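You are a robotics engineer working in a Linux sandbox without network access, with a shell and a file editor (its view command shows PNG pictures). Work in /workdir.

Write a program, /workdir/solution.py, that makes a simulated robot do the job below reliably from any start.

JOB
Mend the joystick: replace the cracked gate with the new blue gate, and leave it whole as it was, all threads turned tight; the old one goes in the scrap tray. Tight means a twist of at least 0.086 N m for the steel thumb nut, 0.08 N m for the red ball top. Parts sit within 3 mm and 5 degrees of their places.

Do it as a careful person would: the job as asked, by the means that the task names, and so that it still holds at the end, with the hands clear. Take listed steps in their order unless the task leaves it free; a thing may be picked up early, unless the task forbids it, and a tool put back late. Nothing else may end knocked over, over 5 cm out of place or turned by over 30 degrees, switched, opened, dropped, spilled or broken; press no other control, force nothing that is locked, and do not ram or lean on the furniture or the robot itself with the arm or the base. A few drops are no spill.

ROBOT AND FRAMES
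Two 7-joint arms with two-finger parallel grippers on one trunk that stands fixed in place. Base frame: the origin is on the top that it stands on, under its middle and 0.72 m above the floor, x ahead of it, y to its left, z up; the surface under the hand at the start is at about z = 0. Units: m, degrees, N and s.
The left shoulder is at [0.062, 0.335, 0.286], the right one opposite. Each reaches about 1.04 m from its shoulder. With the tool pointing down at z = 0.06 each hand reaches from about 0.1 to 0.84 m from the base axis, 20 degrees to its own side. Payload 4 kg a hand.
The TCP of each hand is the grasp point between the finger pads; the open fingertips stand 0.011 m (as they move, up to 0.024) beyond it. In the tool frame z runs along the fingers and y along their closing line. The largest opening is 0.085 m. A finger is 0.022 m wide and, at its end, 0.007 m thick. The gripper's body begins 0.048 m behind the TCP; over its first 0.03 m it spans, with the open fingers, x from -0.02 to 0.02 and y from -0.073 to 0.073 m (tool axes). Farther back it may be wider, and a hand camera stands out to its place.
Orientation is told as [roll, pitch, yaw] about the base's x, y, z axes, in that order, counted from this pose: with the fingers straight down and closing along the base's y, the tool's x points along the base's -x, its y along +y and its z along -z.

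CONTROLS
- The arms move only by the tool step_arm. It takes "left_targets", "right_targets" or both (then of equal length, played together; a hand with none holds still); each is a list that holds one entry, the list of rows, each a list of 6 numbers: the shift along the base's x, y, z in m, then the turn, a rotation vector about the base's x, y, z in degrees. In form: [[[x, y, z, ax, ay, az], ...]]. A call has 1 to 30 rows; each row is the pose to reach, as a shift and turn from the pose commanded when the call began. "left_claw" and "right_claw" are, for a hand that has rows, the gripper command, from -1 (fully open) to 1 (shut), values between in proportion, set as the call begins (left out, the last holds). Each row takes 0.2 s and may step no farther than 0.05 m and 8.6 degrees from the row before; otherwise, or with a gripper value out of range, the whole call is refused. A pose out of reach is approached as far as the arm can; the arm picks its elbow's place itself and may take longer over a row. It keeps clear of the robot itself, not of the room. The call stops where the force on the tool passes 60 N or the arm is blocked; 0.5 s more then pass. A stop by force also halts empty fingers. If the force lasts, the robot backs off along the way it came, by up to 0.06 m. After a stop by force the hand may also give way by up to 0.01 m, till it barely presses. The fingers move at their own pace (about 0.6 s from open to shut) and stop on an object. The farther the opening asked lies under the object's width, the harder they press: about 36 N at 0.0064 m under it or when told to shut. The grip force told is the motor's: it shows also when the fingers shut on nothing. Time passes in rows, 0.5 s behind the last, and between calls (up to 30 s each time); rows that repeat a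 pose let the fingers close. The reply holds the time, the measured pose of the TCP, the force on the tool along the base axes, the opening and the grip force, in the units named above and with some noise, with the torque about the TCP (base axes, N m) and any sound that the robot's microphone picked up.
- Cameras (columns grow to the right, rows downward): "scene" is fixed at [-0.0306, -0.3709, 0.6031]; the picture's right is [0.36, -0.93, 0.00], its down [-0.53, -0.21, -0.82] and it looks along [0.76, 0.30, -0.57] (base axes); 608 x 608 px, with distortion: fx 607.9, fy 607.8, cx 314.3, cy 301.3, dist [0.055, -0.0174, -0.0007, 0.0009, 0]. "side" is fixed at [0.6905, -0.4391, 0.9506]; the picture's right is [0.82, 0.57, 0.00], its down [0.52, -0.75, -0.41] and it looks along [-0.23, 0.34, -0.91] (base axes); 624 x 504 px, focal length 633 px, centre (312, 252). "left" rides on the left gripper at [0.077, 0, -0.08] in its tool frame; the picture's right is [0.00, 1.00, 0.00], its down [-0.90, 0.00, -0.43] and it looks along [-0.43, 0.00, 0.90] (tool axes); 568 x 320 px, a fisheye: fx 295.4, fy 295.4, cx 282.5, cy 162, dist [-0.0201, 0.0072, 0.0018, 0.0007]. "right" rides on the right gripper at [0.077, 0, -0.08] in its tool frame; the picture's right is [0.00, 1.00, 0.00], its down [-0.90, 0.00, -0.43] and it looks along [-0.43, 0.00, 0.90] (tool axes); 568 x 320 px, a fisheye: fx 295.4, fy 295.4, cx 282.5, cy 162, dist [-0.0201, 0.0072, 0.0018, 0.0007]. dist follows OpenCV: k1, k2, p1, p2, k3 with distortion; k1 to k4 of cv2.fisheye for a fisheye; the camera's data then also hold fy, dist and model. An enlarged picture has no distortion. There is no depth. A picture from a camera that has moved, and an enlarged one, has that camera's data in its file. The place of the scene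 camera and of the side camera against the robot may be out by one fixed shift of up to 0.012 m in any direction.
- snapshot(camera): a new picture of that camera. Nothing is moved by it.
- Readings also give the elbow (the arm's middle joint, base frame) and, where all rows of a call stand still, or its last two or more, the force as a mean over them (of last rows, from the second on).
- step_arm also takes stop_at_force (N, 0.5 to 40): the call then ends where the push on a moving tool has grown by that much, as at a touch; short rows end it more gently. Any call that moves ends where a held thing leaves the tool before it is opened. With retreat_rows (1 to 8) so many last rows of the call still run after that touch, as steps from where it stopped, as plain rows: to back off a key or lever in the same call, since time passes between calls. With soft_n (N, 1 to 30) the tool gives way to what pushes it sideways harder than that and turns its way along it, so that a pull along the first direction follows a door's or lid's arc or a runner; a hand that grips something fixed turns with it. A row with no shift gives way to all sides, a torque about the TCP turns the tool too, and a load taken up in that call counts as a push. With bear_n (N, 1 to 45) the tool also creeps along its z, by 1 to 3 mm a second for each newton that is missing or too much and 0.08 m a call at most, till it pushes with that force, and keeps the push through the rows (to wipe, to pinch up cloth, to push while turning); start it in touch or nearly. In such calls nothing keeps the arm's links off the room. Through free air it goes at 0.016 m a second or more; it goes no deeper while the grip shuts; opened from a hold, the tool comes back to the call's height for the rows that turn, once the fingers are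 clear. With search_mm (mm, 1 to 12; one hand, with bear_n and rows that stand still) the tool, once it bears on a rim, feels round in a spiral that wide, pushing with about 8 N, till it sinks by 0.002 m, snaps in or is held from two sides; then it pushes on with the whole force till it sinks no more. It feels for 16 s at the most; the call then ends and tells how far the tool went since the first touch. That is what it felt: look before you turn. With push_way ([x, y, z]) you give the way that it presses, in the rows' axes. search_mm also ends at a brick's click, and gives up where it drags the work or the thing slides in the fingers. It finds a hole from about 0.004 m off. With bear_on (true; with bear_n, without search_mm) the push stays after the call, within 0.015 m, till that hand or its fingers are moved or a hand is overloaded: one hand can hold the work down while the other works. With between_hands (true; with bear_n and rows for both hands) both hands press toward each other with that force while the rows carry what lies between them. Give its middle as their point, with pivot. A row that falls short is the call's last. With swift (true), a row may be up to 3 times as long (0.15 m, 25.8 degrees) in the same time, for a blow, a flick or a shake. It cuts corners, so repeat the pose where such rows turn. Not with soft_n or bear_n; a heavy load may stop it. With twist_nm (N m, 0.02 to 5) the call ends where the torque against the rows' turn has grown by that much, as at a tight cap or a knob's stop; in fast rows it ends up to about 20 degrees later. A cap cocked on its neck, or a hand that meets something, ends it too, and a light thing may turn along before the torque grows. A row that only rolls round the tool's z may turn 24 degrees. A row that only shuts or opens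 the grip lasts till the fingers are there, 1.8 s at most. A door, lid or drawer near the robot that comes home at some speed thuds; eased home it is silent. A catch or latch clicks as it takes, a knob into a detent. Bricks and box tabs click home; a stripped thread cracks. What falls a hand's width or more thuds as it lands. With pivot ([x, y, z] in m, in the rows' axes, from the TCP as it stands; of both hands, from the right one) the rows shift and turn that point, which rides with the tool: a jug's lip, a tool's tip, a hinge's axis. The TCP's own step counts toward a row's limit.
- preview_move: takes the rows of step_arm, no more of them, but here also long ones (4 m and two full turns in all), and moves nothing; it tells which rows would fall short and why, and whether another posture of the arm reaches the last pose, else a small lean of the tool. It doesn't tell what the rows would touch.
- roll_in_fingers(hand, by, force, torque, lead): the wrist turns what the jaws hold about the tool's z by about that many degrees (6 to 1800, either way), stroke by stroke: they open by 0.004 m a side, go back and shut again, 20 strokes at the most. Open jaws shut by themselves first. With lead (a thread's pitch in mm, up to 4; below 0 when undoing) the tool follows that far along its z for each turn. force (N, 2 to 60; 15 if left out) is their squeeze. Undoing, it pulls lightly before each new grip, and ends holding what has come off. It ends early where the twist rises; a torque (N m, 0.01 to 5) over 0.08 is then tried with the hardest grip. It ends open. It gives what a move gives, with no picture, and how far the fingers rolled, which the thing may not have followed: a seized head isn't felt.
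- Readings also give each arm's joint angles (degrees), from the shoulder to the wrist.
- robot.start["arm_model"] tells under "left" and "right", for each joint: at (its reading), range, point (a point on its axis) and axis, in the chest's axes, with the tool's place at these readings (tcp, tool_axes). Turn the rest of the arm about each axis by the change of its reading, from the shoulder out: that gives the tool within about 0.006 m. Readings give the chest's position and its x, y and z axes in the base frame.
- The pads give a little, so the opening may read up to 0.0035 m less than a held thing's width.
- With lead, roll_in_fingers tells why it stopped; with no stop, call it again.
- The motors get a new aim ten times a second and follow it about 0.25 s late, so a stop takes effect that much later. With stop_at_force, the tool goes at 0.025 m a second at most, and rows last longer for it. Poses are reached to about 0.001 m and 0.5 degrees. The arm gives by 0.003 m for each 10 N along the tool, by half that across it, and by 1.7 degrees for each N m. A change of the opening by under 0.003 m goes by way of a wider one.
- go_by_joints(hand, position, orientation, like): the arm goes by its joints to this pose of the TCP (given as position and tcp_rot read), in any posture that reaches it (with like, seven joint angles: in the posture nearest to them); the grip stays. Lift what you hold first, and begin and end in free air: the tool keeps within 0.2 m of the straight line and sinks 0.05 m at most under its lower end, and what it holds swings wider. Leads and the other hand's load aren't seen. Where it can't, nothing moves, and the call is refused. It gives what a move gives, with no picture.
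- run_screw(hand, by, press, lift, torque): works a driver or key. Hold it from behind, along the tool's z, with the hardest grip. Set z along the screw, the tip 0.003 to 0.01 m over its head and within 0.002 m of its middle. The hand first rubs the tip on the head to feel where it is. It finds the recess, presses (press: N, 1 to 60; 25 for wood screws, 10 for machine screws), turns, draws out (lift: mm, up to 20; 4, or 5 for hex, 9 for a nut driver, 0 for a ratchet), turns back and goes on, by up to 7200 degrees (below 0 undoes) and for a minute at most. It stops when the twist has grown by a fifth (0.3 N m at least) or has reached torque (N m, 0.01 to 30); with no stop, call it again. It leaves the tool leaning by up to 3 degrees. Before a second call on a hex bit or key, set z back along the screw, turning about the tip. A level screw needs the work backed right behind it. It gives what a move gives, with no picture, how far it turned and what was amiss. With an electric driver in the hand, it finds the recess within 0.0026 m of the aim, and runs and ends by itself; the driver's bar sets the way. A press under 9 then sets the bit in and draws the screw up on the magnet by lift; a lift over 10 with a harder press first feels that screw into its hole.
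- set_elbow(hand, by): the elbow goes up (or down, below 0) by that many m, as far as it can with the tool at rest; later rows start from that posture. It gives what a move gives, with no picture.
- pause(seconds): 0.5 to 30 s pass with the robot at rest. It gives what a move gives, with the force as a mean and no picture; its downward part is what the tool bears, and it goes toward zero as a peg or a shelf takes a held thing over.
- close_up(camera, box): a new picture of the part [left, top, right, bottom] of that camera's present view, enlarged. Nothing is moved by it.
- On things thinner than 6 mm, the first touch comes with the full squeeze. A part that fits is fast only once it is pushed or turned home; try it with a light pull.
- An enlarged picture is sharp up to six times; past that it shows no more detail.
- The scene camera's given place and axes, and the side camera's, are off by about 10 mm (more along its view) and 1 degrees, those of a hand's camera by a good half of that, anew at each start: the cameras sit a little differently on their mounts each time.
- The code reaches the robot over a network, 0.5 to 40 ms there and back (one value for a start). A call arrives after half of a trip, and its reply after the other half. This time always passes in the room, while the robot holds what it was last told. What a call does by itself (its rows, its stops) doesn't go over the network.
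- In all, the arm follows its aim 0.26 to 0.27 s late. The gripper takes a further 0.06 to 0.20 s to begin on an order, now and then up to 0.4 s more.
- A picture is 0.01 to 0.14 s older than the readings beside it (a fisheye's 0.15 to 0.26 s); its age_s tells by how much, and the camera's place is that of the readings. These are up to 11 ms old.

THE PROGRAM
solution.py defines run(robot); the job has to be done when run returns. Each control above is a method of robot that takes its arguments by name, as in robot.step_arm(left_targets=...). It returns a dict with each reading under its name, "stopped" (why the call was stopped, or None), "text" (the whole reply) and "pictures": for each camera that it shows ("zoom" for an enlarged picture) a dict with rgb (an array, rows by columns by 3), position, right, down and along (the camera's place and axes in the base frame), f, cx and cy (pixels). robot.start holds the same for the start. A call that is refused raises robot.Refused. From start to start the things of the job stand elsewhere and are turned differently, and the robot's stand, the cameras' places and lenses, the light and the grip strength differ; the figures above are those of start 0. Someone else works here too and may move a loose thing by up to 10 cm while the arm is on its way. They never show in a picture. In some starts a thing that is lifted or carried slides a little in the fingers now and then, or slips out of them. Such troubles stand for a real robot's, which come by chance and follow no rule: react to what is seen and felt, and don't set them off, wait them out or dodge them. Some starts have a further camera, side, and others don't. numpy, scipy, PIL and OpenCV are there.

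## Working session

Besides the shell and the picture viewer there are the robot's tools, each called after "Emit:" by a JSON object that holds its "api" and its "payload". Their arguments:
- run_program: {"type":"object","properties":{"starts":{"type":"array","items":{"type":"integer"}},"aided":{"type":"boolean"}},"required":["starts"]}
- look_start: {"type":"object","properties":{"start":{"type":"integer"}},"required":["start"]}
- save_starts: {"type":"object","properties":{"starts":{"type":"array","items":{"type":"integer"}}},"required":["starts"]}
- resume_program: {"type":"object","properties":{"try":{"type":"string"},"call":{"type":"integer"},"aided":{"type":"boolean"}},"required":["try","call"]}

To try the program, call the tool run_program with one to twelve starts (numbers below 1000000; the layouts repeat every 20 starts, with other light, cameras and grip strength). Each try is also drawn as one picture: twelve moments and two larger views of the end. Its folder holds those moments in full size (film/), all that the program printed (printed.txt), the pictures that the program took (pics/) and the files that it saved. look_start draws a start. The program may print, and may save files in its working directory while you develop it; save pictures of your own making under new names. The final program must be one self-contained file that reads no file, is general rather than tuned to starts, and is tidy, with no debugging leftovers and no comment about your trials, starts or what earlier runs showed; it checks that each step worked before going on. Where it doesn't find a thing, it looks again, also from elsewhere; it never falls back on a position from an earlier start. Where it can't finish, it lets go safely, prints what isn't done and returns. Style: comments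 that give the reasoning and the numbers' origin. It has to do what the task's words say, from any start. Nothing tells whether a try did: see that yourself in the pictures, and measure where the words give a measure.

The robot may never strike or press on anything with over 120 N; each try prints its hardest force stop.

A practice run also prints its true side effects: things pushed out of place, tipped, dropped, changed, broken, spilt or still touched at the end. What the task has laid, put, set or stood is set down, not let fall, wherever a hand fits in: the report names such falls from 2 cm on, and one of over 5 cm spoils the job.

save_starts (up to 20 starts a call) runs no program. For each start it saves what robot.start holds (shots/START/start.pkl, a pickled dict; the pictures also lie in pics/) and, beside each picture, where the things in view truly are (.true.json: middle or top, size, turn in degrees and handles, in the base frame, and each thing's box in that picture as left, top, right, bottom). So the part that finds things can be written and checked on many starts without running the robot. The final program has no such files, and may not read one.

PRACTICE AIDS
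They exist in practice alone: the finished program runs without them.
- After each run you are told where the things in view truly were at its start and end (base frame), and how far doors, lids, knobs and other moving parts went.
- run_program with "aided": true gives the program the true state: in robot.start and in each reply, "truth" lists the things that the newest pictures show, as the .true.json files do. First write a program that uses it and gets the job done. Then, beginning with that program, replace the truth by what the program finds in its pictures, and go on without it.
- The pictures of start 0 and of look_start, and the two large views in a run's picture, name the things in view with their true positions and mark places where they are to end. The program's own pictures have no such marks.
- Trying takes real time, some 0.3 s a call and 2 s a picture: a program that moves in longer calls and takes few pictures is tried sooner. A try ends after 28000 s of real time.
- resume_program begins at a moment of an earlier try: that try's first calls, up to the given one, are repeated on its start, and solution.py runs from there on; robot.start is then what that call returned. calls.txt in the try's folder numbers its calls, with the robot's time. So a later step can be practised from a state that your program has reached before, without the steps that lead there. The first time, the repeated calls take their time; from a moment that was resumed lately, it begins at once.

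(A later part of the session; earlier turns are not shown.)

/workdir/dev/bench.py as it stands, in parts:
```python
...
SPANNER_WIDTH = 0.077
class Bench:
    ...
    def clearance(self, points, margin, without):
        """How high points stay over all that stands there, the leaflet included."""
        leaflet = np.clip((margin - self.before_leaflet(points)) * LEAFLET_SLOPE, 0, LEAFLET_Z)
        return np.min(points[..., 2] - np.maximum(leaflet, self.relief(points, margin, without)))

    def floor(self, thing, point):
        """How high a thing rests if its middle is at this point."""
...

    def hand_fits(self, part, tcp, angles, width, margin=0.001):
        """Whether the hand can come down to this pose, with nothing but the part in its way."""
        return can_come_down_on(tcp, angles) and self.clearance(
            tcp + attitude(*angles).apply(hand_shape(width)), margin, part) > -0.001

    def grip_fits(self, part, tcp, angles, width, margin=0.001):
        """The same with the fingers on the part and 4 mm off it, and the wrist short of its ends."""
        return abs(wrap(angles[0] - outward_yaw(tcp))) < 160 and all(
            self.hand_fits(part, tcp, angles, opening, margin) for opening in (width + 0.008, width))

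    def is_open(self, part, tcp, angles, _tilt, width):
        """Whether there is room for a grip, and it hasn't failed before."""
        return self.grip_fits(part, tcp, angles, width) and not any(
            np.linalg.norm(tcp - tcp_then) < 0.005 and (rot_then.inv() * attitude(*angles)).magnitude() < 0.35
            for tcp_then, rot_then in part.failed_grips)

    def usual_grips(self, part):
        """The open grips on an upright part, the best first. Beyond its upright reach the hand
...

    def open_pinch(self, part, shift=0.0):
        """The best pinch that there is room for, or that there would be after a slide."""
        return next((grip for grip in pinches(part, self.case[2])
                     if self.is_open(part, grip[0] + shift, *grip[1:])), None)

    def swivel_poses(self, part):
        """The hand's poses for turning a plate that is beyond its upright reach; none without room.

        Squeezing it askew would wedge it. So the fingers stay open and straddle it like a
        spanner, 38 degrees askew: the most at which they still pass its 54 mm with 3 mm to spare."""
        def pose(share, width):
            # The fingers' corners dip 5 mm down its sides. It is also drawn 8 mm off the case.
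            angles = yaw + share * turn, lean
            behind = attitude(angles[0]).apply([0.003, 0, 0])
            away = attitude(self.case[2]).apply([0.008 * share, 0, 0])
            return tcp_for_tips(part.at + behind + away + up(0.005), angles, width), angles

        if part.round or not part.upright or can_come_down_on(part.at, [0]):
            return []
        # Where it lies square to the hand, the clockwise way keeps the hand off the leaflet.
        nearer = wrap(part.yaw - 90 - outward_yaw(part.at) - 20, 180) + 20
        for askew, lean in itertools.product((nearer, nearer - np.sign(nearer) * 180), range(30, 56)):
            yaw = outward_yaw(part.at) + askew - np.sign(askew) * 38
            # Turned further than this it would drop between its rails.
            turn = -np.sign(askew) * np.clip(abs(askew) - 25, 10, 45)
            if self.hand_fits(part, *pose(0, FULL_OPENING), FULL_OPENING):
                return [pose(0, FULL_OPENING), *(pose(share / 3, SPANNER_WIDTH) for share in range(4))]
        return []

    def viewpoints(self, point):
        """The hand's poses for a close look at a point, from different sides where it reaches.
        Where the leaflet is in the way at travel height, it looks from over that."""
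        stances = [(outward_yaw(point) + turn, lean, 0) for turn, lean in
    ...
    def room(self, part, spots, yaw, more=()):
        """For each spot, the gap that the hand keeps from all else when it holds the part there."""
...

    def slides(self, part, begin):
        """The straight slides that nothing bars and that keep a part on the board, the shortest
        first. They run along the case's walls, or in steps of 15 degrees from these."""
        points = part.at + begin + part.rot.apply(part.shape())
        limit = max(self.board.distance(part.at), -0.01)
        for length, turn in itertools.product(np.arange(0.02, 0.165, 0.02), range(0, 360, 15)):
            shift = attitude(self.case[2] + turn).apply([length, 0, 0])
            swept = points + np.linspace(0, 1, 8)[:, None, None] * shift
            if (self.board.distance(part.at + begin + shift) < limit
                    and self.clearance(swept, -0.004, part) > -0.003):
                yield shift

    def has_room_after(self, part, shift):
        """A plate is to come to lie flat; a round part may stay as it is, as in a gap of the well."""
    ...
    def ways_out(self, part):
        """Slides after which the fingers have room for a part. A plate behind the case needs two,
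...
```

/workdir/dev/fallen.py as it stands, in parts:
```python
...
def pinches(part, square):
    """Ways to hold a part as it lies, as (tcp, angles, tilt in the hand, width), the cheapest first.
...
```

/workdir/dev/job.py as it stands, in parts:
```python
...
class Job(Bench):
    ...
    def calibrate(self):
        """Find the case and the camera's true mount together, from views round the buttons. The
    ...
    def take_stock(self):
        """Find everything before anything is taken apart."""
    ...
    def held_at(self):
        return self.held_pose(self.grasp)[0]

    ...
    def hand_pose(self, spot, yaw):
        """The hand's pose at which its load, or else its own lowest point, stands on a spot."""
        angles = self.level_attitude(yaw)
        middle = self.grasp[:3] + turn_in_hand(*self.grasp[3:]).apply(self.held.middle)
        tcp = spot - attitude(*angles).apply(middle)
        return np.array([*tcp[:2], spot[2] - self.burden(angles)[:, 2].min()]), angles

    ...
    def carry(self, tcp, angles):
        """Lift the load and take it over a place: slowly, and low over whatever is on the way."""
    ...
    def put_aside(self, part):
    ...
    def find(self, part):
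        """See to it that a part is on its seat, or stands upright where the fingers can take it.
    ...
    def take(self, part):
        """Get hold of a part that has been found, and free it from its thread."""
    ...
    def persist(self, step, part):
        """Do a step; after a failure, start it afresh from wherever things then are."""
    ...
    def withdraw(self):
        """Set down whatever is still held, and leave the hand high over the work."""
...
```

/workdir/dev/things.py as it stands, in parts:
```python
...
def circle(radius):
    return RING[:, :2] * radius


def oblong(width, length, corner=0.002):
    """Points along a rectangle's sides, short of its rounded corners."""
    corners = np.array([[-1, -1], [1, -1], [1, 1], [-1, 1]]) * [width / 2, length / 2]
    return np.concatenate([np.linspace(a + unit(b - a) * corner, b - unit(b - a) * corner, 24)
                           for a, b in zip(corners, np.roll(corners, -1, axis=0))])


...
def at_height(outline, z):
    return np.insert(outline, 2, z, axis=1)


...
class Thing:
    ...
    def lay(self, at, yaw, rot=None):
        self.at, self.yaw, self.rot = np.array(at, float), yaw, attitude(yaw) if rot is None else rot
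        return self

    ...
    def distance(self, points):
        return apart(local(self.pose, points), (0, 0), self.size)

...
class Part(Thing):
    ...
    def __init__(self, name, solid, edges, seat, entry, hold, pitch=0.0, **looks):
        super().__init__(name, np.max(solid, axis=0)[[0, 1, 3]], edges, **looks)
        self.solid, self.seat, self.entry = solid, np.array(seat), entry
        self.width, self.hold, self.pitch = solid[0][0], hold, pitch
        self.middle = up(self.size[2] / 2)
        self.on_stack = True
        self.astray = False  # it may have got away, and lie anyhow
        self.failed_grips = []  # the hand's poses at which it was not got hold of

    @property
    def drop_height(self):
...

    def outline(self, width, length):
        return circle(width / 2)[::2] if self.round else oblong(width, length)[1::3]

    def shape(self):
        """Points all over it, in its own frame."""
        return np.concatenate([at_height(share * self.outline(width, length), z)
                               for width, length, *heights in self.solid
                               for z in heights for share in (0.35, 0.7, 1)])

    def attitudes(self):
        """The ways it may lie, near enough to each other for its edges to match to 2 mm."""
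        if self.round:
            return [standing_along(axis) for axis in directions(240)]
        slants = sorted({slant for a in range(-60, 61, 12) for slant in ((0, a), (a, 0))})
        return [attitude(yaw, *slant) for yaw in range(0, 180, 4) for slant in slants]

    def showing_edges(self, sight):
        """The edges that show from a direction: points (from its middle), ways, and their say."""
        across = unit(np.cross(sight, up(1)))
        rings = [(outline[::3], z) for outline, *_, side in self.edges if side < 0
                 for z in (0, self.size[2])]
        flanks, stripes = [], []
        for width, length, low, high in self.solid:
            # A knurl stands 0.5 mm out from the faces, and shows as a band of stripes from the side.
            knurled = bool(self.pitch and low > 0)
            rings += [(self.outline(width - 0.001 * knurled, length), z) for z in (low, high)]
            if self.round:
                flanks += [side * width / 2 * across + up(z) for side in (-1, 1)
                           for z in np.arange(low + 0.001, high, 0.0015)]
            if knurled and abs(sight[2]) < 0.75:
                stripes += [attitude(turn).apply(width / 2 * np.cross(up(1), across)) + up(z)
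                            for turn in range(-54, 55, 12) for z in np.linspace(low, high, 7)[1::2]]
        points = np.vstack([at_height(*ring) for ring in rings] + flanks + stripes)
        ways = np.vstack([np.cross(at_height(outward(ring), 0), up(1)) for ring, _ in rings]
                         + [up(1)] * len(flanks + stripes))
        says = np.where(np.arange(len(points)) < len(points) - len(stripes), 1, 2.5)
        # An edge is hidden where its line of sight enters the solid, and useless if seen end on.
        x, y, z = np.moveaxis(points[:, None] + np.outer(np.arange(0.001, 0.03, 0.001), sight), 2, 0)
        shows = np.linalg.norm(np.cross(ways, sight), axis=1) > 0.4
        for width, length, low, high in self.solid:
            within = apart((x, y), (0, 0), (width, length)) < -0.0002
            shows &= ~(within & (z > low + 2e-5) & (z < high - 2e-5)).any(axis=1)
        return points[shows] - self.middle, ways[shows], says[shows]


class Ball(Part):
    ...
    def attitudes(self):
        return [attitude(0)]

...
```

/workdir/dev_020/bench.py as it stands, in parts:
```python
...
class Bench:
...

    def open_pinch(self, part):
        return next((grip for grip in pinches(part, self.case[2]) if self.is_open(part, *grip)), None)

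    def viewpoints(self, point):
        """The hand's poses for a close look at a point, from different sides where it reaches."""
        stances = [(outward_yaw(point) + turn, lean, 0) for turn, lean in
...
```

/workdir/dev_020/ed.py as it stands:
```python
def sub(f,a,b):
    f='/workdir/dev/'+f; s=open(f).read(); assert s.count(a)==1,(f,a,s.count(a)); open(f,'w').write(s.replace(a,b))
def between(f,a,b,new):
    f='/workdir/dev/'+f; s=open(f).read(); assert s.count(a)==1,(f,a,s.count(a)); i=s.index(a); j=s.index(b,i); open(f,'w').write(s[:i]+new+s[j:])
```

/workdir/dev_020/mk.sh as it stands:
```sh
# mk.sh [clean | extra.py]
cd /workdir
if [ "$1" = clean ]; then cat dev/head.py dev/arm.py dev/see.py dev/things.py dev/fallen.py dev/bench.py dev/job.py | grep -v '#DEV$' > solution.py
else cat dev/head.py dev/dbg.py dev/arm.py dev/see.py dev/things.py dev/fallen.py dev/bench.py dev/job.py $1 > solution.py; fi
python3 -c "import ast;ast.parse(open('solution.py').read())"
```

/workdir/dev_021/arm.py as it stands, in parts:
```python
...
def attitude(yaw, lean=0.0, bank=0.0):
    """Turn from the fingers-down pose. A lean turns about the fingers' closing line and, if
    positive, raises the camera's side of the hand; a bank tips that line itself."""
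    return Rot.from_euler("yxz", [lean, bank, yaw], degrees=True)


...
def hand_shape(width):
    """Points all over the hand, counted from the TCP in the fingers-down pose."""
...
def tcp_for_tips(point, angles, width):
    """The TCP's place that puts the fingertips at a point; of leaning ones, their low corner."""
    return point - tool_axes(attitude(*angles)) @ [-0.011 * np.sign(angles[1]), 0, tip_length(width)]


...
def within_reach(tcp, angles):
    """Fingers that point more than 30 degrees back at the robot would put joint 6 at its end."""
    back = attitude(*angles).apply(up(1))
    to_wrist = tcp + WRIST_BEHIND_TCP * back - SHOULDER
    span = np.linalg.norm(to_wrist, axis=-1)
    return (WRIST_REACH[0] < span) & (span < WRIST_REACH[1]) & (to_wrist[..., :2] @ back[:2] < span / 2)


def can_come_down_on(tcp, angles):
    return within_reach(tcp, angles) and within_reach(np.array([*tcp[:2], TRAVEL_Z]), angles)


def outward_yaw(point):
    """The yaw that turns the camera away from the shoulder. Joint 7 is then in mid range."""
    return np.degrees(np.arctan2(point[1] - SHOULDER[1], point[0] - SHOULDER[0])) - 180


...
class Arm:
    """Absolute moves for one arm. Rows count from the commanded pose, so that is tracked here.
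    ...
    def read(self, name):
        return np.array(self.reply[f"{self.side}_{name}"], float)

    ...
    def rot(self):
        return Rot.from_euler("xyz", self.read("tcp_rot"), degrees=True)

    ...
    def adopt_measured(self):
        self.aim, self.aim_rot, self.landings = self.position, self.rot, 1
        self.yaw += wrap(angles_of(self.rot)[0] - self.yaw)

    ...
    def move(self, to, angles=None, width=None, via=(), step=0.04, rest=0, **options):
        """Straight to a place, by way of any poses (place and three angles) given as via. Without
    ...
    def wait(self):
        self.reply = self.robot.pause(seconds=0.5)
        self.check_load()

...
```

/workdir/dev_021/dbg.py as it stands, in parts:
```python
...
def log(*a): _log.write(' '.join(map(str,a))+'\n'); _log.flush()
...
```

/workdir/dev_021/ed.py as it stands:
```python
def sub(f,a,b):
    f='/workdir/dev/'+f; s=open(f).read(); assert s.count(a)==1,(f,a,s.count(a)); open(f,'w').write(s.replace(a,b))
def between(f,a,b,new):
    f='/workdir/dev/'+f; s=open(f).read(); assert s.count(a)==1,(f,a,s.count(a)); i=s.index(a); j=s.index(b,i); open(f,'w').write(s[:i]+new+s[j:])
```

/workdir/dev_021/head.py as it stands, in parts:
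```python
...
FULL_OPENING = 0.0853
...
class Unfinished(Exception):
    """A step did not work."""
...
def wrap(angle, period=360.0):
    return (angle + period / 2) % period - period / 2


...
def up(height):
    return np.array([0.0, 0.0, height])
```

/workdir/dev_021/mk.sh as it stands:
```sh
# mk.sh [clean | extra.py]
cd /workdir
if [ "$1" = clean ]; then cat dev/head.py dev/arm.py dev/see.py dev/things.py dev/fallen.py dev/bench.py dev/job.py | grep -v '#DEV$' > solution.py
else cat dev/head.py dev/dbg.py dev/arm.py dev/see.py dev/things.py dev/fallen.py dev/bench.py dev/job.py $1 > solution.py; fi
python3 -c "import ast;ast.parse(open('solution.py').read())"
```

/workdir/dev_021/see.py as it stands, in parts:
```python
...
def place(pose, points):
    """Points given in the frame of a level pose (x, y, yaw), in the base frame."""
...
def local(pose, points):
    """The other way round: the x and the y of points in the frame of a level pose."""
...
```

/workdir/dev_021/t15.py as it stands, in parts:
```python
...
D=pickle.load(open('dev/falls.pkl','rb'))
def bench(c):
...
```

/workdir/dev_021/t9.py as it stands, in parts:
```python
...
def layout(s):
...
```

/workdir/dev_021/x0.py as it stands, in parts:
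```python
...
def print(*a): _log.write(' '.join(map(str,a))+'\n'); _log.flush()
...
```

```bash
cd /workdir; export OMP_NUM_THREADS=1; python3 - <<'E'
exec(open('/workdir/dev/ed.py').read())
between('bench.py','''        for askew, lean in itertools.product((nearer''','''    def viewpoints(''','''        for askew, lean in itertools.product((nearer, nearer - np.sign(nearer) * 180), range(30, 56)):
            yaw = outward_yaw(part.at) + askew - np.sign(askew) * 38
            # Turned further than this it would drop between its rails.
            turn = -np.sign(askew) * np.clip(abs(askew) - 25, 10, 45)
            tcp, angles = pose(0, FULL_OPENING)
            # The boxes of the hand's shape are some 6 mm too big at the links, which pass the case.
            hand = tcp + attitude(*angles).apply(hand_shape(FULL_OPENING))
            if within_reach(tcp, angles) and self.clearance(hand, -0.006, part) > -0.003:
                return [(tcp, angles), *(pose(share / 3, SPANNER_WIDTH) for share in range(4))]
        return []

''')
E
python3 dev/t24.py
cat > /tmp/t.py <<'E'
import sys; sys.argv=['x','none']; exec(open('dev/t15.py').read())
for i in (140,114,88,34,122):
    c=D[i]; j,part,views=bench(c); tc,ty,tilt=c['T'][c['key']]
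    part.lay(tc-up(0.005),ty); t0=time.time(); P=j.swivel_poses(part)
    print(i,'usual',len(j.usual_grips(part)),'swivel',P and (np.round(P[0][1]),np.round(P[-1][1])),'pinch',j.open_pinch(part))
    if i==140:
      for leg in range(2):
        top=part.at+2*part.middle
        stances = [(outward_yaw(top) + turn, lean, 0) for lean in (0, 20, 30, 45) for turn in (0, 45, -45, 90, -90)]
        for shift, angles in ((shift, angles) for shift in j.ways_out(part) for angles in stances):
            tcp = tcp_for_tips(top, angles, 0)
            if all(j.hand_fits(part, tcp + share * shift, angles, 0) for share in (0, 0.5, 1)):
                print('drag',np.round(shift*1000),np.round(angles),time.time()-t0); break
        else: print('none',time.time()-t0); break
        part.lay(part.at+shift,part.yaw); P=j.swivel_poses(part)
        print(local(j.board.pose,part.at),'usual',len(j.usual_grips(part)),'swivel',P and (np.round(P[0][1]),np.round(P[-1][1])))
E
python3 /tmp/t.py
```

```text
 0 gap 40 askew 81 [-123.   30.][-168.   30.] reach [1, 1, 1, 1, 1]
 1 gap 35 askew 80 [-122.   30.][-167.   30.] reach [1, 1, 1, 1, 1] grip [-126.   26.    0.] n43 yaw [-126. -165.  -77.] z [53, 52, 87, 94, 94, 94, 94, 94, 129, 129, 129, 129, 129, 129, 129]
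 2 gap 70 askew 78 [-127.   42.][-172.   42.] reach [1, 1, 1, 1, 1] grip [-131.   42.    0.] n45 yaw [-131. -170.  -92.] z [51, 51, 51, 86, 93, 93, 93, 93, 93, 128, 128, 128, 128, 128, 128]
 3 gap 63 askew 77 [-128.   30.][-173.   30.] reach [1, 1, 1, 1, 1] grip [-132.   25.    0.] n43 yaw [-132. -161.  -85.] z [52, 52, 52, 87, 94, 94, 94, 94, 94, 129, 129, 129, 129, 129, 129]
 4 gap 48 askew 76 [-129.   30.][-174.   30.] reach [1, 1, 1, 1, 1] grip [-133.   30.    0.] n44 yaw [-133. -171.  -94.] z [52, 52, 52, 94, 94, 94, 94, 94, 94, 129, 129, 129, 129, 129, 129]
 5 gap 54 askew 77 [-127.   30.][-172.   30.] reach [1, 1, 1, 1, 1] grip [-131.   32.    0.] n45 yaw [-131. -175.  -92.] z [52, 52, 52, 87, 94, 94, 94, 94, 94, 129, 129, 129, 129, 129, 129]
 6 gap 66 askew 77 [-128.   32.][-173.   32.] reach [1, 1, 1, 1, 1] grip [-132.   34.    0.] n46 yaw [-132. -176.  -88.] z [52, 52, 52, 52, 94, 94, 94, 94, 94, 129, 129, 129, 129, 129, 129, 129]
 7 gap 19 askew 78 [-125.   30.][-170.   30.] reach [1, 1, 1, 1, 1] grip [-129.   25.    0.] n40 yaw [-129. -162.  -98.] z [52, 52, 87, 94, 94, 94, 94, 94, 129, 129, 129, 129, 129, 129]
 8 gap 61 askew 76 [-129.   30.][-174.   30.] reach [1, 1, 1, 1, 1] grip [-133.   25.    0.] n46 yaw [-133. -179.  -90.] z [52, 52, 52, 87, 94, 94, 94, 94, 94, 129, 129, 129, 129, 129, 129, 129]
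 9 gap 53 askew 76 [-129.   30.][-174.   30.] reach [1, 1, 1, 1, 1] grip [-133.   30.    0.] n44 yaw [-133. -175.  -91.] z [52, 52, 52, 87, 94, 94, 94, 94, 94, 129, 129, 129, 129, 129, 129]
10 gap 46 askew 83 [-116.   37.][-161.   37.] reach [1, 1, 1, 1, 1] grip [-120.   38.    0.] n41 yaw [-120. -146.  -69.] z [52, 52, 87, 94, 94, 94, 94, 94, 129, 129, 129, 129, 129, 129]
11 gap 41 askew 79 [-125.   34.][-170.   34.] reach [1, 1, 1, 1, 1] grip [-129.   35.    0.] n42 yaw [-129. -166.  -83.] z [57, 52, 52, 94, 94, 94, 94, 94, 129, 129, 129, 129, 129, 129]
12 gap 52 askew 81 [-118.   31.][-163.   31.] reach [1, 1, 1, 1, 1] grip [-122.   33.    0.] n43 yaw [-122. -151.  -62.] z [52, 52, 52, 94, 94, 94, 94, 94, 129, 129, 129, 129, 129, 129, 129]
13 gap 63 askew 77 [-126.   30.][-171.   30.] reach [1, 1, 1, 1, 1] grip [-130.   29.    0.] n45 yaw [-130. -167.  -86.] z [52, 52, 52, 87, 94, 94, 94, 94, 94, 129, 129, 129, 129, 129, 129]
14 gap 16 askew 78 [-124.   30.][-169.   30.] reach [1, 1, 1, 1, 1] grip [-128.   28.    0.] n39 yaw [-128. -157.  -90.] z [87, 87, 87, 94, 94, 94, 94, 94, 129, 129, 129, 129, 129]
15 gap 35 askew 79 [-123.   30.][-168.   30.] reach [1, 1, 1, 1, 1] grip [-127.   29.    0.] n41 yaw [-127. -158.  -79.] z [55, 52, 87, 94, 94, 94, 94, 94, 129, 129, 129, 129, 129, 129]
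16 gap 70 askew 81 [-122.   41.][-167.   41.] reach [1, 1, 1, 1, 1] grip [-126.   40.    0.] n45 yaw [-126. -162.  -82.] z [51, 51, 51, 86, 93, 93, 93, 93, 93, 128, 128, 128, 128, 128, 128]
17 gap 39 askew 79 [-124.   30.][-169.   30.] reach [1, 1, 1, 1, 1] grip [-128.   32.    0.] n41 yaw [-128. -158.  -74.] z [52, 52, 87, 94, 94, 94, 94, 94, 129, 129, 129, 129, 129, 129]
18 gap 26 askew 79 [-126.   30.][-171.   30.] reach [1, 1, 1, 1, 1] grip [-130.   25.    0.] n41 yaw [-130. -163.  -98.] z [52, 52, 87, 94, 94, 94, 94, 94, 129, 129, 129, 129, 129, 129]
19 gap 52 askew 78 [-125.   30.][-170.   30.] reach [1, 1, 1, 1, 1] grip [-129.   27.    0.] n44 yaw [-129. -168.  -83.] z [52, 52, 52, 94, 94, 94, 94, 94, 129, 129, 129, 129, 129, 129, 129]
140 usual 0 swivel [] pinch None
none 73.82637572288513
114 usual 0 swivel [] pinch None
88 usual 1 swivel (array([-174.,   30.]), array([-184.,   30.])) pinch (array([ 0.84297287, -0.10706051,  0.05292787]), (np.float64(43.99999999999999), -25, np.float64(0.0)), np.float64(-25.0), 0.054)
34 usual 1 swivel (array([-167.,   30.]), array([-178.,   30.])) pinch (array([ 0.84057935, -0.12751946,  0.03995773]), (np.float64(-129.0), 30, np.float64(0.0)), np.float64(30.0), 0.054)
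122 usual 1 swivel (array([-171.,   30.]), array([-181.,   30.])) pinch (array([ 0.90402395, -0.10252695,  0.03899565]), (np.float64(-133.0), 45, np.float64(0.0)), np.float64(45.0), 0.054)
```

```bash
cd /workdir; export OMP_NUM_THREADS=1; cat > /tmp/t.py <<'E'
import sys; sys.argv=['x','none']; exec(open('dev/t15.py').read())
c=D[114]; j,part,views=bench(c); tc,ty,tilt=c['T'][c['key']]; part.lay(tc-up(0.005),ty)
nearer = wrap(part.yaw - 90 - outward_yaw(part.at) - 20, 180) + 20
print(local(j.case,part.at),nearer)
for askew in (nearer,nearer-180):
    yaw = outward_yaw(part.at) + askew - np.sign(askew) * 38
    for lean in (25,30,35,40,45,50,55):
        angles=yaw,lean; tcp=tcp_for_tips(part.at+attitude(yaw).apply([0.003,0,0])+up(0.005),angles,FULL_OPENING)
        pts=tcp+attitude(*angles).apply(hand_shape(FULL_OPENING))
        print(askew,lean,within_reach(tcp,angles),round(j.clearance(pts,-0.006,part),4),round(j.clearance(pts,0,part),4))
c=D[140]; j,part,views=bench(c); tc,ty,tilt=c['T'][c['key']]; part.lay(tc-up(0.005),ty)
print(local(j.case,part.at),local(j.board.pose,part.at),[(p.name,np.round(local(j.board.pose,p.at),3)) for p in j.parts])
F=list(j.slides(part,np.zeros(3))); print([np.round(f[:2]*1000).tolist() for f in F])
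for f in F:
    if np.linalg.norm(f)>0.07:
        S=list(j.slides(part,f)); print(np.round(f*1000),len(S),[np.round(s[:2]*1000).tolist() for s in S if j.has_room_after(part,f+s)][:3])
top=part.at+2*part.middle
for angles in [(outward_yaw(top) + turn, lean, 0) for lean in (0, 20, 30, 45) for turn in (0, 45, -45, 90, -90)]:
    tcp = tcp_for_tips(top, angles, 0); print(np.round(angles),can_come_down_on(tcp,angles),round(j.clearance(tcp+attitude(*angles).apply(hand_shape(0)),0.001,part),4))
E
python3 /tmp/t.py
```

```text
[0.25455561 0.01807803] 102.41650746781505
102.41650746781505 25 False -0.0046 -0.0101
102.41650746781505 30 False -0.0069 -0.0109
102.41650746781505 35 False -0.0094 -0.012
102.41650746781505 40 False -0.0131 -0.0131
102.41650746781505 45 False -0.0151 -0.0151
102.41650746781505 50 False -0.0159 -0.0182
102.41650746781505 55 False -0.0191 -0.0214
-77.58349253218495 25 False -0.0041 -0.0041
-77.58349253218495 30 True -0.0055 -0.0069
-77.58349253218495 35 True -0.0071 -0.012
-77.58349253218495 40 True -0.0089 -0.0131
-77.58349253218495 45 True -0.0151 -0.0151
-77.58349253218495 50 True -0.0182 -0.0182
-77.58349253218495 55 True -0.0214 -0.0214
[0.23064228 0.01659643] [0.14853133 0.02073276] [('ball top', array([-0.06 , -0.117])), ('dust sleeve', array([ 0.   , -0.118])), ('first thumb nut', array([-0.094,  0.112])), ('second thumb nut', array([ 0.059, -0.113])), ('gate cover', array([-0.216, -0.092])), ('cracked gate', array([-0.226,  0.044])), ('blue gate', array([0.149, 0.021]))]
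[[20.0, 3.0], [18.0, 8.0], [16.0, 12.0], [12.0, 16.0], [7.0, 19.0], [2.0, 20.0], [-3.0, 20.0], [3.0, -20.0], [8.0, -18.0], [12.0, -16.0], [16.0, -12.0], [19.0, -7.0], [20.0, -2.0], [40.0, 6.0], [37.0, 16.0], [31.0, 25.0], [24.0, 32.0], [15.0, 37.0], [5.0, 40.0], [-6.0, 40.0], [6.0, -40.0], [16.0, -37.0], [25.0, -31.0], [32.0, -24.0], [37.0, -15.0], [40.0, -5.0], [59.0, 8.0], [55.0, 24.0], [47.0, 37.0], [36.0, 48.0], [22.0, 56.0], [7.0, 60.0], [-8.0, 59.0], [8.0, -59.0], [24.0, -55.0], [37.0, -47.0], [48.0, -36.0], [56.0, -22.0], [60.0, -7.0], [79.0, 11.0], [74.0, 31.0], [63.0, 49.0], [48.0, 64.0], [30.0, 74.0], [10.0, 79.0], [-11.0, 79.0], [11.0, -79.0], [31.0, -74.0], [49.0, -63.0], [64.0, -48.0], [74.0, -30.0], [79.0, -10.0], [99.0, 14.0], [92.0, 39.0], [79.0, 62.0], [60.0, 80.0], [37.0, 93.0], [12.0, 99.0], [-14.0, 99.0], [14.0, -99.0], [39.0, -92.0], [62.0, -79.0], [80.0, -60.0], [93.0, -37.0], [99.0, -12.0], [119.0, 17.0], [110.0, 47.0], [94.0, 74.0], [72.0, 96.0], [45.0, 111.0], [17.0, -119.0], [47.0, -110.0], [74.0, -94.0], [96.0, -72.0], [111.0, -45.0], [119.0, -14.0], [139.0, 20.0], [129.0, 55.0], [110.0, 86.0], [84.0, 112.0], [20.0, -139.0], [55.0, -129.0], [86.0, -110.0], [112.0, -84.0], [130.0, -52.0], [139.0, -17.0], [126.0, 99.0], [23.0, -158.0], [63.0, -147.0], [99.0, -126.0], [128.0, -96.0], [148.0, -60.0]]
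[79. 11.  0.] 117 []
[74. 31.  0.] 114 []
[63. 49.  0.] 108 []
[48. 64.  0.] 103 []
[30. 74.  0.] 96 []
[10. 79.  0.] 83 []
[-11.  79.   0.] 69 []
[ 11. -79.   0.] 84 []
[ 31. -74.   0.] 98 []
[ 49. -63.   0.] 111 []
[ 64. -48.   0.] 119 []
[ 74. -30.   0.] 119 []
[ 79. -10.   0.] 119 []
[99. 14.  0.] 115 []
[92. 39.  0.] 110 []
[79. 62.  0.] 104 []
[60. 80.  0.] 96 []
[37. 93.  0.] 85 []
[12. 99.  0.] 72 []
[-14.  99.   0.] 58 []
[ 14. -99.   0.] 80 []
[ 39. -92.   0.] 94 []
[ 62. -79.   0.] 106 []
[ 80. -60.   0.] 113 []
[ 93. -37.   0.] 115 []
[ 99. -12.   0.] 118 []
[119.  17.   0.] 106 []
[110.  47.   0.] 98 []
[94. 74.  0.] 93 []
[72. 96.  0.] 90 []
[ 45. 111.   0.] 72 []
[  17. -119.    0.] 74 []
[  47. -110.    0.] 91 []
[ 74. -94.   0.] 104 []
[ 96. -72.   0.] 109 []
[111. -45.   0.] 109 []
[119. -14.   0.] 106 []
[139.  20.   0.] 87 []
[129.  55.   0.] 85 []
[110.  86.   0.] 86 []
[ 84. 112.   0.] 74 []
[  20. -139.    0.] 69 []
[  55. -129.    0.] 85 []
[  86. -110.    0.] 96 []
[112. -84.   0.] 100 []
[130. -52.   0.] 96 []
[139. -17.   0.] 94 []
[126.  99.   0.] 71 []
[  23. -158.    0.] 60 []
[  63. -147.    0.] 69 []
[  99. -126.    0.] 83 []
[128. -96.   0.] 88 []
[148. -60.   0.] 82 []
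[-167.    0.    0.] False 0.01
[-122.    0.    0.] False 0.007
[-212.    0.    0.] False 0.007
[-77.   0.   0.] False 0.007
[-257.    0.    0.] False 0.007
[-167.   20.    0.] True 0.0076
[-122.   20.    0.] False 0.0015
[-212.   20.    0.] False 0.0015
[-77.  20.   0.] False 0.0015
[-257.   20.    0.] False 0.0015
[-167.   30.    0.] True -0.0029
[-122.   30.    0.] True -0.0085
[-212.   30.    0.] True -0.0085
[-77.  30.   0.] False -0.0029
[-257.   30.    0.] False -0.0029
[-167.   45.    0.] True -0.0111
[-122.   45.    0.] True -0.0139
[-212.   45.    0.] True -0.0139
[-77.  45.   0.] False -0.0111
[-257.   45.    0.] False -0.0603
```

```bash
cd /workdir; export OMP_NUM_THREADS=1; python3 - <<'E'
exec(open('/workdir/dev/ed.py').read())
between('bench.py','    def swivel_poses','''    def viewpoints(''','''    def swivel_poses(self, part):
        """The hand's poses for turning a plate that is beyond its upright reach; none without room.

        Squeezing it askew would wedge it. So the fingers stay open and straddle it like a
        spanner, 38 degrees askew: the most at which they still pass its 54 mm with 3 mm to spare."""
        def pose(lean, share=0.0, width=FULL_OPENING):
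            # The fingers' corners dip 5 mm down its sides. It is also drawn 8 mm off the case.
            angles = yaw + share * turn, lean
            behind = attitude(angles[0]).apply([0.003, 0, 0])
            away = attitude(self.case[2]).apply([0.008 * share, 0, 0])
            return tcp_for_tips(part.at + behind + away + up(0.005), angles, width), angles

        if part.round or not part.upright or can_come_down_on(part.at, [0]):
            return []
        # Where it lies about square to the hand, the clockwise way has more room beside the case.
        first = wrap(part.yaw - 90 - outward_yaw(part.at) - 20, 180) + 20
        for askew in (first, first - np.sign(first) * 180):
            yaw = outward_yaw(part.at) + askew - np.sign(askew) * 38
            # Turned further than this it would drop between its rails.
            turn = -np.sign(askew) * np.clip(abs(askew) - 25, 10, 45)
            lean = next((lean for lean in range(30, 56) if within_reach(*pose(lean))), None)
            # The boxes of the hand's shape are some 6 mm too big at the links, which pass the case.
            if lean and self.hand_clearance(part, *pose(lean), FULL_OPENING, -0.006) > -0.003:
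                return [pose(lean), *(pose(lean, step / 3, SPANNER_WIDTH) for step in range(4))]
        return []

''')
between('bench.py','    def hand_fits','''    def grip_fits(''','''    def hand_clearance(self, part, tcp, angles, width, margin):
        return self.clearance(tcp + attitude(*angles).apply(hand_shape(width)), margin, part)

    def hand_fits(self, part, tcp, angles, width, margin=0.001):
        """Whether the hand can come down to this pose, with nothing but the part in its way."""
        return (can_come_down_on(tcp, angles)
                and self.hand_clearance(part, tcp, angles, width, margin) > -0.001)

''')
between('bench.py','    def open_pinch','''    def swivel_poses(''','''    def open_pinch(self, part):
        """The best pinch that there is room for, or None."""
        return next((grip for grip in pinches(part, self.case[2]) if self.is_open(part, *grip)), None)

''')
s=open('dev/bench.py').read(); i=s.index('    def slides(')
open('dev/bench.py','w').write(s[:i]+'''    def has_room_at(self, part, at):
        """Whether the fingers could get at a part if it were here. A plate is to lie flat; a round
        part may stay as it is, as in a gap of the well."""
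        before = part.at, part.yaw, part.rot
        try:
            if part.round:
                return bool(self.open_pinch(part.lay(at, *before[1:])))
            part.lay([*at[:2], self.floor(part, at)], part.yaw)
            return (self.clearance(part.at + part.rot.apply(part.shape()), 0.003, part) > -0.001
                    and bool(self.usual_grips(part) or self.swivel_poses(part)))
        finally:
            part.lay(*before)

    def ways_out(self, part):
        """The straight slides on the board after which the fingers have room for a part, the
        shortest first. They run along the case's walls, or in steps of 30 degrees from these."""
        points = part.at + part.rot.apply(part.shape())
        limit = max(self.board.distance(part.at), -0.005)
        for length, turn in itertools.product(np.arange(0.02, 0.165, 0.02), range(0, 360, 30)):
            shift = attitude(self.case[2] + turn).apply([length, 0, 0])
            swept = points + np.linspace(0.15, 1, 8)[:, None, None] * shift
            if (self.board.distance(part.at + shift) < limit and self.clearance(swept, -0.003, part) > -0.003
                    and self.has_room_at(part, part.at + shift)):
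                yield shift


''')
E
python3 dev/t24.py | cut -c1-110
cat > /tmp/t.py <<'E'
import sys; sys.argv=['x','none']; exec(open('dev/t15.py').read())
for i in (140,114):
    c=D[i]; j,part,views=bench(c); tc,ty,tilt=c['T'][c['key']]
    part.lay(tc-up(0.005),ty); t0=time.time(); P=j.swivel_poses(part)
    print(i,'usual',len(j.usual_grips(part)),'swivel',P and (np.round(P[0][1]),np.round(P[-1][1])),'pinch',j.open_pinch(part))
    for leg in range(1):
        top=part.at+2*part.middle
        stances = [(outward_yaw(top) + turn, lean, 0) for lean in (0, 20, 30, 45) for turn in (0, 45, -45, 90, -90)]
        for shift, angles in ((shift, angles) for shift in j.ways_out(part) for angles in stances):
            tcp = tcp_for_tips(top, angles, 0)
            if all(j.hand_fits(part, tcp + share * shift, angles, 0) for share in (0, 0.5, 1)):
                print('drag',np.round(shift*1000),np.round(angles),time.time()-t0); break
        else: print('none',time.time()-t0,list(j.ways_out(part))); break
        part.lay(part.at+shift,part.yaw); P=j.swivel_poses(part)
        print(local(j.board.pose,part.at),'usual',len(j.usual_grips(part)),'swivel',P and (np.round(P[0][1]),np.round(P[-1][1])))
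E
python3 /tmp/t.py
```

```text
 0 gap 40 askew 81 [-123.   30.][-168.   30.] reach [1, 1, 1, 1, 1]
 1 gap 35 askew 80 [-122.   30.][-167.   30.] reach [1, 1, 1, 1, 1] grip [-126.   26.    0.] n43 yaw [-126. -1
 2 gap 70 askew 78 [-127.   42.][-172.   42.] reach [1, 1, 1, 1, 1] grip [-131.   42.    0.] n45 yaw [-131. -1
 3 gap 63 askew 77 [-128.   30.][-173.   30.] reach [1, 1, 1, 1, 1] grip [-132.   25.    0.] n43 yaw [-132. -1
 4 gap 48 askew 76 [-129.   30.][-174.   30.] reach [1, 1, 1, 1, 1] grip [-133.   30.    0.] n44 yaw [-133. -1
 5 gap 54 askew 77 [-127.   30.][-172.   30.] reach [1, 1, 1, 1, 1] grip [-131.   32.    0.] n45 yaw [-131. -1
 6 gap 66 askew 77 [-128.   32.][-173.   32.] reach [1, 1, 1, 1, 1] grip [-132.   34.    0.] n46 yaw [-132. -1
 7 gap 19 askew 78 [-125.   30.][-170.   30.] reach [1, 1, 1, 1, 1] grip [-129.   25.    0.] n40 yaw [-129. -1
 8 gap 61 askew 76 [-129.   30.][-174.   30.] reach [1, 1, 1, 1, 1] grip [-133.   25.    0.] n46 yaw [-133. -1
 9 gap 53 askew 76 [-129.   30.][-174.   30.] reach [1, 1, 1, 1, 1] grip [-133.   30.    0.] n44 yaw [-133. -1
10 gap 46 askew 83 [-116.   37.][-161.   37.] reach [1, 1, 1, 1, 1] grip [-120.   38.    0.] n41 yaw [-120. -1
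11 gap 41 askew 79 [-125.   34.][-170.   34.] reach [1, 1, 1, 1, 1] grip [-129.   35.    0.] n42 yaw [-129. -1
12 gap 52 askew 81 [-118.   31.][-163.   31.] reach [1, 1, 1, 1, 1] grip [-122.   33.    0.] n43 yaw [-122. -1
13 gap 63 askew 77 [-126.   30.][-171.   30.] reach [1, 1, 1, 1, 1] grip [-130.   29.    0.] n45 yaw [-130. -1
14 gap 16 askew 78 [-124.   30.][-169.   30.] reach [1, 1, 1, 1, 1] grip [-128.   28.    0.] n39 yaw [-128. -1
15 gap 35 askew 79 [-123.   30.][-168.   30.] reach [1, 1, 1, 1, 1] grip [-127.   29.    0.] n41 yaw [-127. -1
16 gap 70 askew 81 [-122.   41.][-167.   41.] reach [1, 1, 1, 1, 1] grip [-126.   40.    0.] n45 yaw [-126. -1
17 gap 39 askew 79 [-124.   30.][-169.   30.] reach [1, 1, 1, 1, 1] grip [-128.   32.    0.] n41 yaw [-128. -1
18 gap 26 askew 79 [-126.   30.][-171.   30.] reach [1, 1, 1, 1, 1] grip [-130.   25.    0.] n41 yaw [-130. -1
19 gap 52 askew 78 [-125.   30.][-170.   30.] reach [1, 1, 1, 1, 1] grip [-129.   27.    0.] n44 yaw [-129. -1
140 usual 0 swivel [] pinch None
none 0.7832484245300293 [array([0.039602  , 0.00562867, 0.        ])]
114 usual 0 swivel [] pinch None
drag [19.  7.  0.] [-164.   30.    0.] 0.23370599746704102
[0.22107337 0.01796179] usual 0 swivel (array([-204.,   33.]), array([-159.,   33.]))
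```

```bash
cd /workdir; export OMP_NUM_THREADS=1; python3 - <<'E'
exec(open('/workdir/dev/ed.py').read())
import re
between('things.py','    def outline(self','    def attitudes(self):\n        """The ways','''    def outline(self, width, length):
        return circle(width / 2)[::2] if self.round else oblong(width, length)

''')
sub('things.py','''        self.middle = up(self.size[2] / 2)
        self.on_stack = True
''','''        self.middle = up(self.size[2] / 2)
        self.shape = np.concatenate([at_height(share * self.outline(width, length), z)  # points all over it
                                     for width, length, *heights in solid
                                     for z in heights for share in (0.35, 0.7, 1)])
        self.on_stack = True
''')
sub('things.py','''            rings += [(self.outline(width - 0.001 * knurled, length), z) for z in (low, high)]
''','''            outline = self.outline(width - 0.001 * knurled, length)
            rings += [(outline if self.round else outline[1::3], z) for z in (low, high)]
''')
for f in ('things.py','fallen.py','bench.py','job.py'):
    s=open('dev/'+f).read(); open('dev/'+f,'w').write(s.replace('.shape()','.shape'))
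sub('bench.py','''            return (self.clearance(part.at + part.rot.apply(part.shape), 0.003, part) > -0.001
                    and bool(self.usual_grips(part) or self.swivel_poses(part)))
''','''            return (self.clearance(part.at + part.rot.apply(part.shape), margin, part) > -0.001
                    and bool(self.usual_grips(part) or self.swivel_poses(part)))
''')
sub('bench.py','''        before = part.at, part.yaw, part.rot
''','''        before = part.at, part.yaw, part.rot
        margin = -0.002 if part.upright else 0.003  # a ramp has to come well off what it leans on
''')
sub('bench.py','''self.clearance(swept, -0.003, part)''','''self.clearance(swept, -0.002, part)''')
E
python3 /tmp/t.py
```

```text
140 usual 0 swivel [] pinch None
drag [-8. 59.  0.] [-167.   20.    0.] 0.6465287208557129
[0.14634388 0.08069287] usual 0 swivel (array([-121.,   30.]), array([-166.,   30.]))
114 usual 0 swivel [] pinch None
drag [19.  7.  0.] [-164.   30.    0.] 0.1440901756286621
[0.22107337 0.01796179] usual 0 swivel (array([-204.,   33.]), array([-159.,   33.]))
```

```bash
cd /workdir; export OMP_NUM_THREADS=1; python3 - <<'E'
exec(open('/workdir/dev/ed.py').read())
sub('bench.py','''            # The boxes of the hand's shape are some 6 mm too big at the links, which pass the case.
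            if lean and self.hand_clearance(part, *pose(lean), FULL_OPENING, -0.006) > -0.003:
                return''','''            turned = part.at + away + attitude(part.yaw + turn).apply(part.shape)
            # The boxes of the hand's shape are some 6 mm too big, and the plate gives way as much.
            if lean and min(self.hand_clearance(part, *pose(lean), FULL_OPENING, -0.006),
                            self.clearance(turned, -0.006, part)) > -0.003:
                return''')
sub('bench.py','''            away = attitude(self.case[2]).apply([0.008 * share, 0, 0])
            return tcp_for_tips(part.at + behind + away + up(0.005), angles, width), angles
''','''            return tcp_for_tips(part.at + behind + share * away + up(0.005), angles, width), angles
''')
sub('bench.py','''        # Where it lies about square''','''        away = attitude(self.case[2]).apply([0.008, 0, 0])
        # Where it lies about square''')
E
python3 /tmp/t.py; python3 dev/t24.py | cut -c1-90
```

```text
140 usual 0 swivel [] pinch None
drag [-14.  99.   0.] [-167.   20.    0.] 0.9836490154266357
[0.14488557 0.12066628] usual 0 swivel (array([-121.,   30.]), array([-166.,   30.]))
114 usual 0 swivel [] pinch None
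drag [19.  7.  0.] [-164.   30.    0.] 0.25919437408447266
[0.22107337 0.01796179] usual 0 swivel (array([-204.,   33.]), array([-159.,   33.]))
 0 gap 40 askew 81 [-123.   30.][-168.   30.] reach [1, 1, 1, 1, 1]
 1 gap 35 askew 80 [-122.   30.][-167.   30.] reach [1, 1, 1, 1, 1] grip [-126.   26.    0
 2 gap 70 askew 78 [-127.   42.][-172.   42.] reach [1, 1, 1, 1, 1] grip [-131.   42.    0
 3 gap 63 askew 77 [-128.   30.][-173.   30.] reach [1, 1, 1, 1, 1] grip [-132.   25.    0
 4 gap 48 askew 76 [-129.   30.][-174.   30.] reach [1, 1, 1, 1, 1] grip [-133.   30.    0
 5 gap 54 askew 77 [-127.   30.][-172.   30.] reach [1, 1, 1, 1, 1] grip [-131.   32.    0
 6 gap 66 askew 77 [-128.   32.][-173.   32.] reach [1, 1, 1, 1, 1] grip [-132.   34.    0
 7 gap 19 askew 78 [-125.   30.][-170.   30.] reach [1, 1, 1, 1, 1] grip [-129.   25.    0
 8 gap 61 askew 76 [-129.   30.][-174.   30.] reach [1, 1, 1, 1, 1] grip [-133.   25.    0
 9 gap 53 askew 76 [-129.   30.][-174.   30.] reach [1, 1, 1, 1, 1] grip [-133.   30.    0
10 gap 46 askew 83 [-116.   37.][-161.   37.] reach [1, 1, 1, 1, 1] grip [-120.   38.    0
11 gap 41 askew 79 [-125.   34.][-170.   34.] reach [1, 1, 1, 1, 1] grip [-129.   35.    0
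12 gap 52 askew 81 [-118.   31.][-163.   31.] reach [1, 1, 1, 1, 1] grip [-122.   33.    0
13 gap 63 askew 77 [-126.   30.][-171.   30.] reach [1, 1, 1, 1, 1] grip [-130.   29.    0
14 gap 16 askew 78 [-124.   30.][-169.   30.] reach [1, 1, 1, 1, 1] grip [-128.   28.    0
15 gap 35 askew 79 [-123.   30.][-168.   30.] reach [1, 1, 1, 1, 1] grip [-127.   29.    0
16 gap 70 askew 81 [-122.   41.][-167.   41.] reach [1, 1, 1, 1, 1] grip [-126.   40.    0
17 gap 39 askew 79 [-124.   30.][-169.   30.] reach [1, 1, 1, 1, 1] grip [-128.   32.    0
18 gap 26 askew 79 [-126.   30.][-171.   30.] reach [1, 1, 1, 1, 1] grip [-130.   25.    0
19 gap 52 askew 78 [-125.   30.][-170.   30.] reach [1, 1, 1, 1, 1] grip [-129.   27.    0
```

```bash
cd /workdir; export OMP_NUM_THREADS=1; cat > /tmp/t2.py <<'E'
__name__='x'; exec(open('dev/t9.py').read())
for s in range(20):
    j=layout(s); g=j.new_gate; P=j.swivel_poses(g); turn=P[-1][1][0]-P[0][1][0]
    turned=g.at+attitude(j.case[2]).apply([0.008,0,0])+attitude(g.yaw+turn).apply(g.shape)
    ms=np.arange(-0.006,0.0101,0.001)
    print(s,max([round(m,3) for m in ms if j.hand_clearance(g,*P[0],FULL_OPENING,m)>-0.003]),max([round(m,3) for m in ms if j.clearance(turned,m,g)>-0.003]),end=' | ')
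E
python3 /tmp/t2.py
cat > dev/e6.py <<'E'


# ---- experiment: the blue gate slips on the first part of its way
_play,_route=Arm.play,Job.route
_plan={'row':None}
def _iplay(self,rows,width=None,**o):
    if self.load and _plan['row'] is not None and o.get('stop_at_force')==8:
        rows=np.array(rows,float)
        if len(rows)>=_plan['row']:
            k=_plan['row']; _plan['row']=None
            _play(self,rows[:k],None,**o); job=_plan['job']
            log('INJECT',job.held.name,k,'case',np.round(local(job.case,job.held_at)*1000),'z',round(job.held_at[2]*1000))
            _play(self,[np.zeros(6)],min(self.opening+0.02,FULL_OPENING)); self.wait(); self.wait()
            self.adopt_measured(); raise Unfinished('it slipped (injected)')
        _plan['row']-=len(rows)
    return _play(self,rows,width,**o)
Arm.play=_iplay
def run(robot):
    left = Arm(robot, "left")
    for stop in ([*left.aim[:2], 0.4], [0.36, 0.3, 0.42]):
        with suppress(Unfinished): left.move(stop)
    job=Job(robot); _plan['job']=job; job.calibrate(); job.take_stock()
    rng=np.random.default_rng(int(abs(job.mount[0])*1e9)); first=[1]
    def step(part):
        job.find(part); job.take(part)
        if first:
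            first.pop(); _plan['row']=int(rng.integers(4,16)); parts=job.parts
            def route(self,b,e):
                self.parts=[part]; p=_route(self,b,e); self.parts=parts; return p[:20]
            Job.route=route
            try: job.carry(*job.hand_pose(place(job.case,[0,0,0.07]),job.case[2]))
            finally: Job.route=_route
        job.put_aside(part)
    try: job.persist(step,job.new_gate); print('OK')
    except Unfinished as e: print('FAILED',e)
    job.withdraw()
E
sh dev/mk.sh dev/e6.py
```

```text
0 0.001 0.01 | 1 0.001 0.01 | 2 0.01 0.01 | 3 0.01 0.01 | 4 0.01 0.01 | 5 0.01 0.01 | 6 0.01 0.01 | 7 0.01 0.01 | 8 0.01 0.01 | 9 0.01 0.01 | 10 0.004 0.01 | 11 0.005 0.01 | 12 0.01 0.01 | 13 0.01 0.01 | 14 0.01 0.002 | 15 0.002 0.01 | 16 0.01 0.01 | 17 0.008 0.01 | 18 0.01 0.01 | 19 0.01 0.01 | 
```

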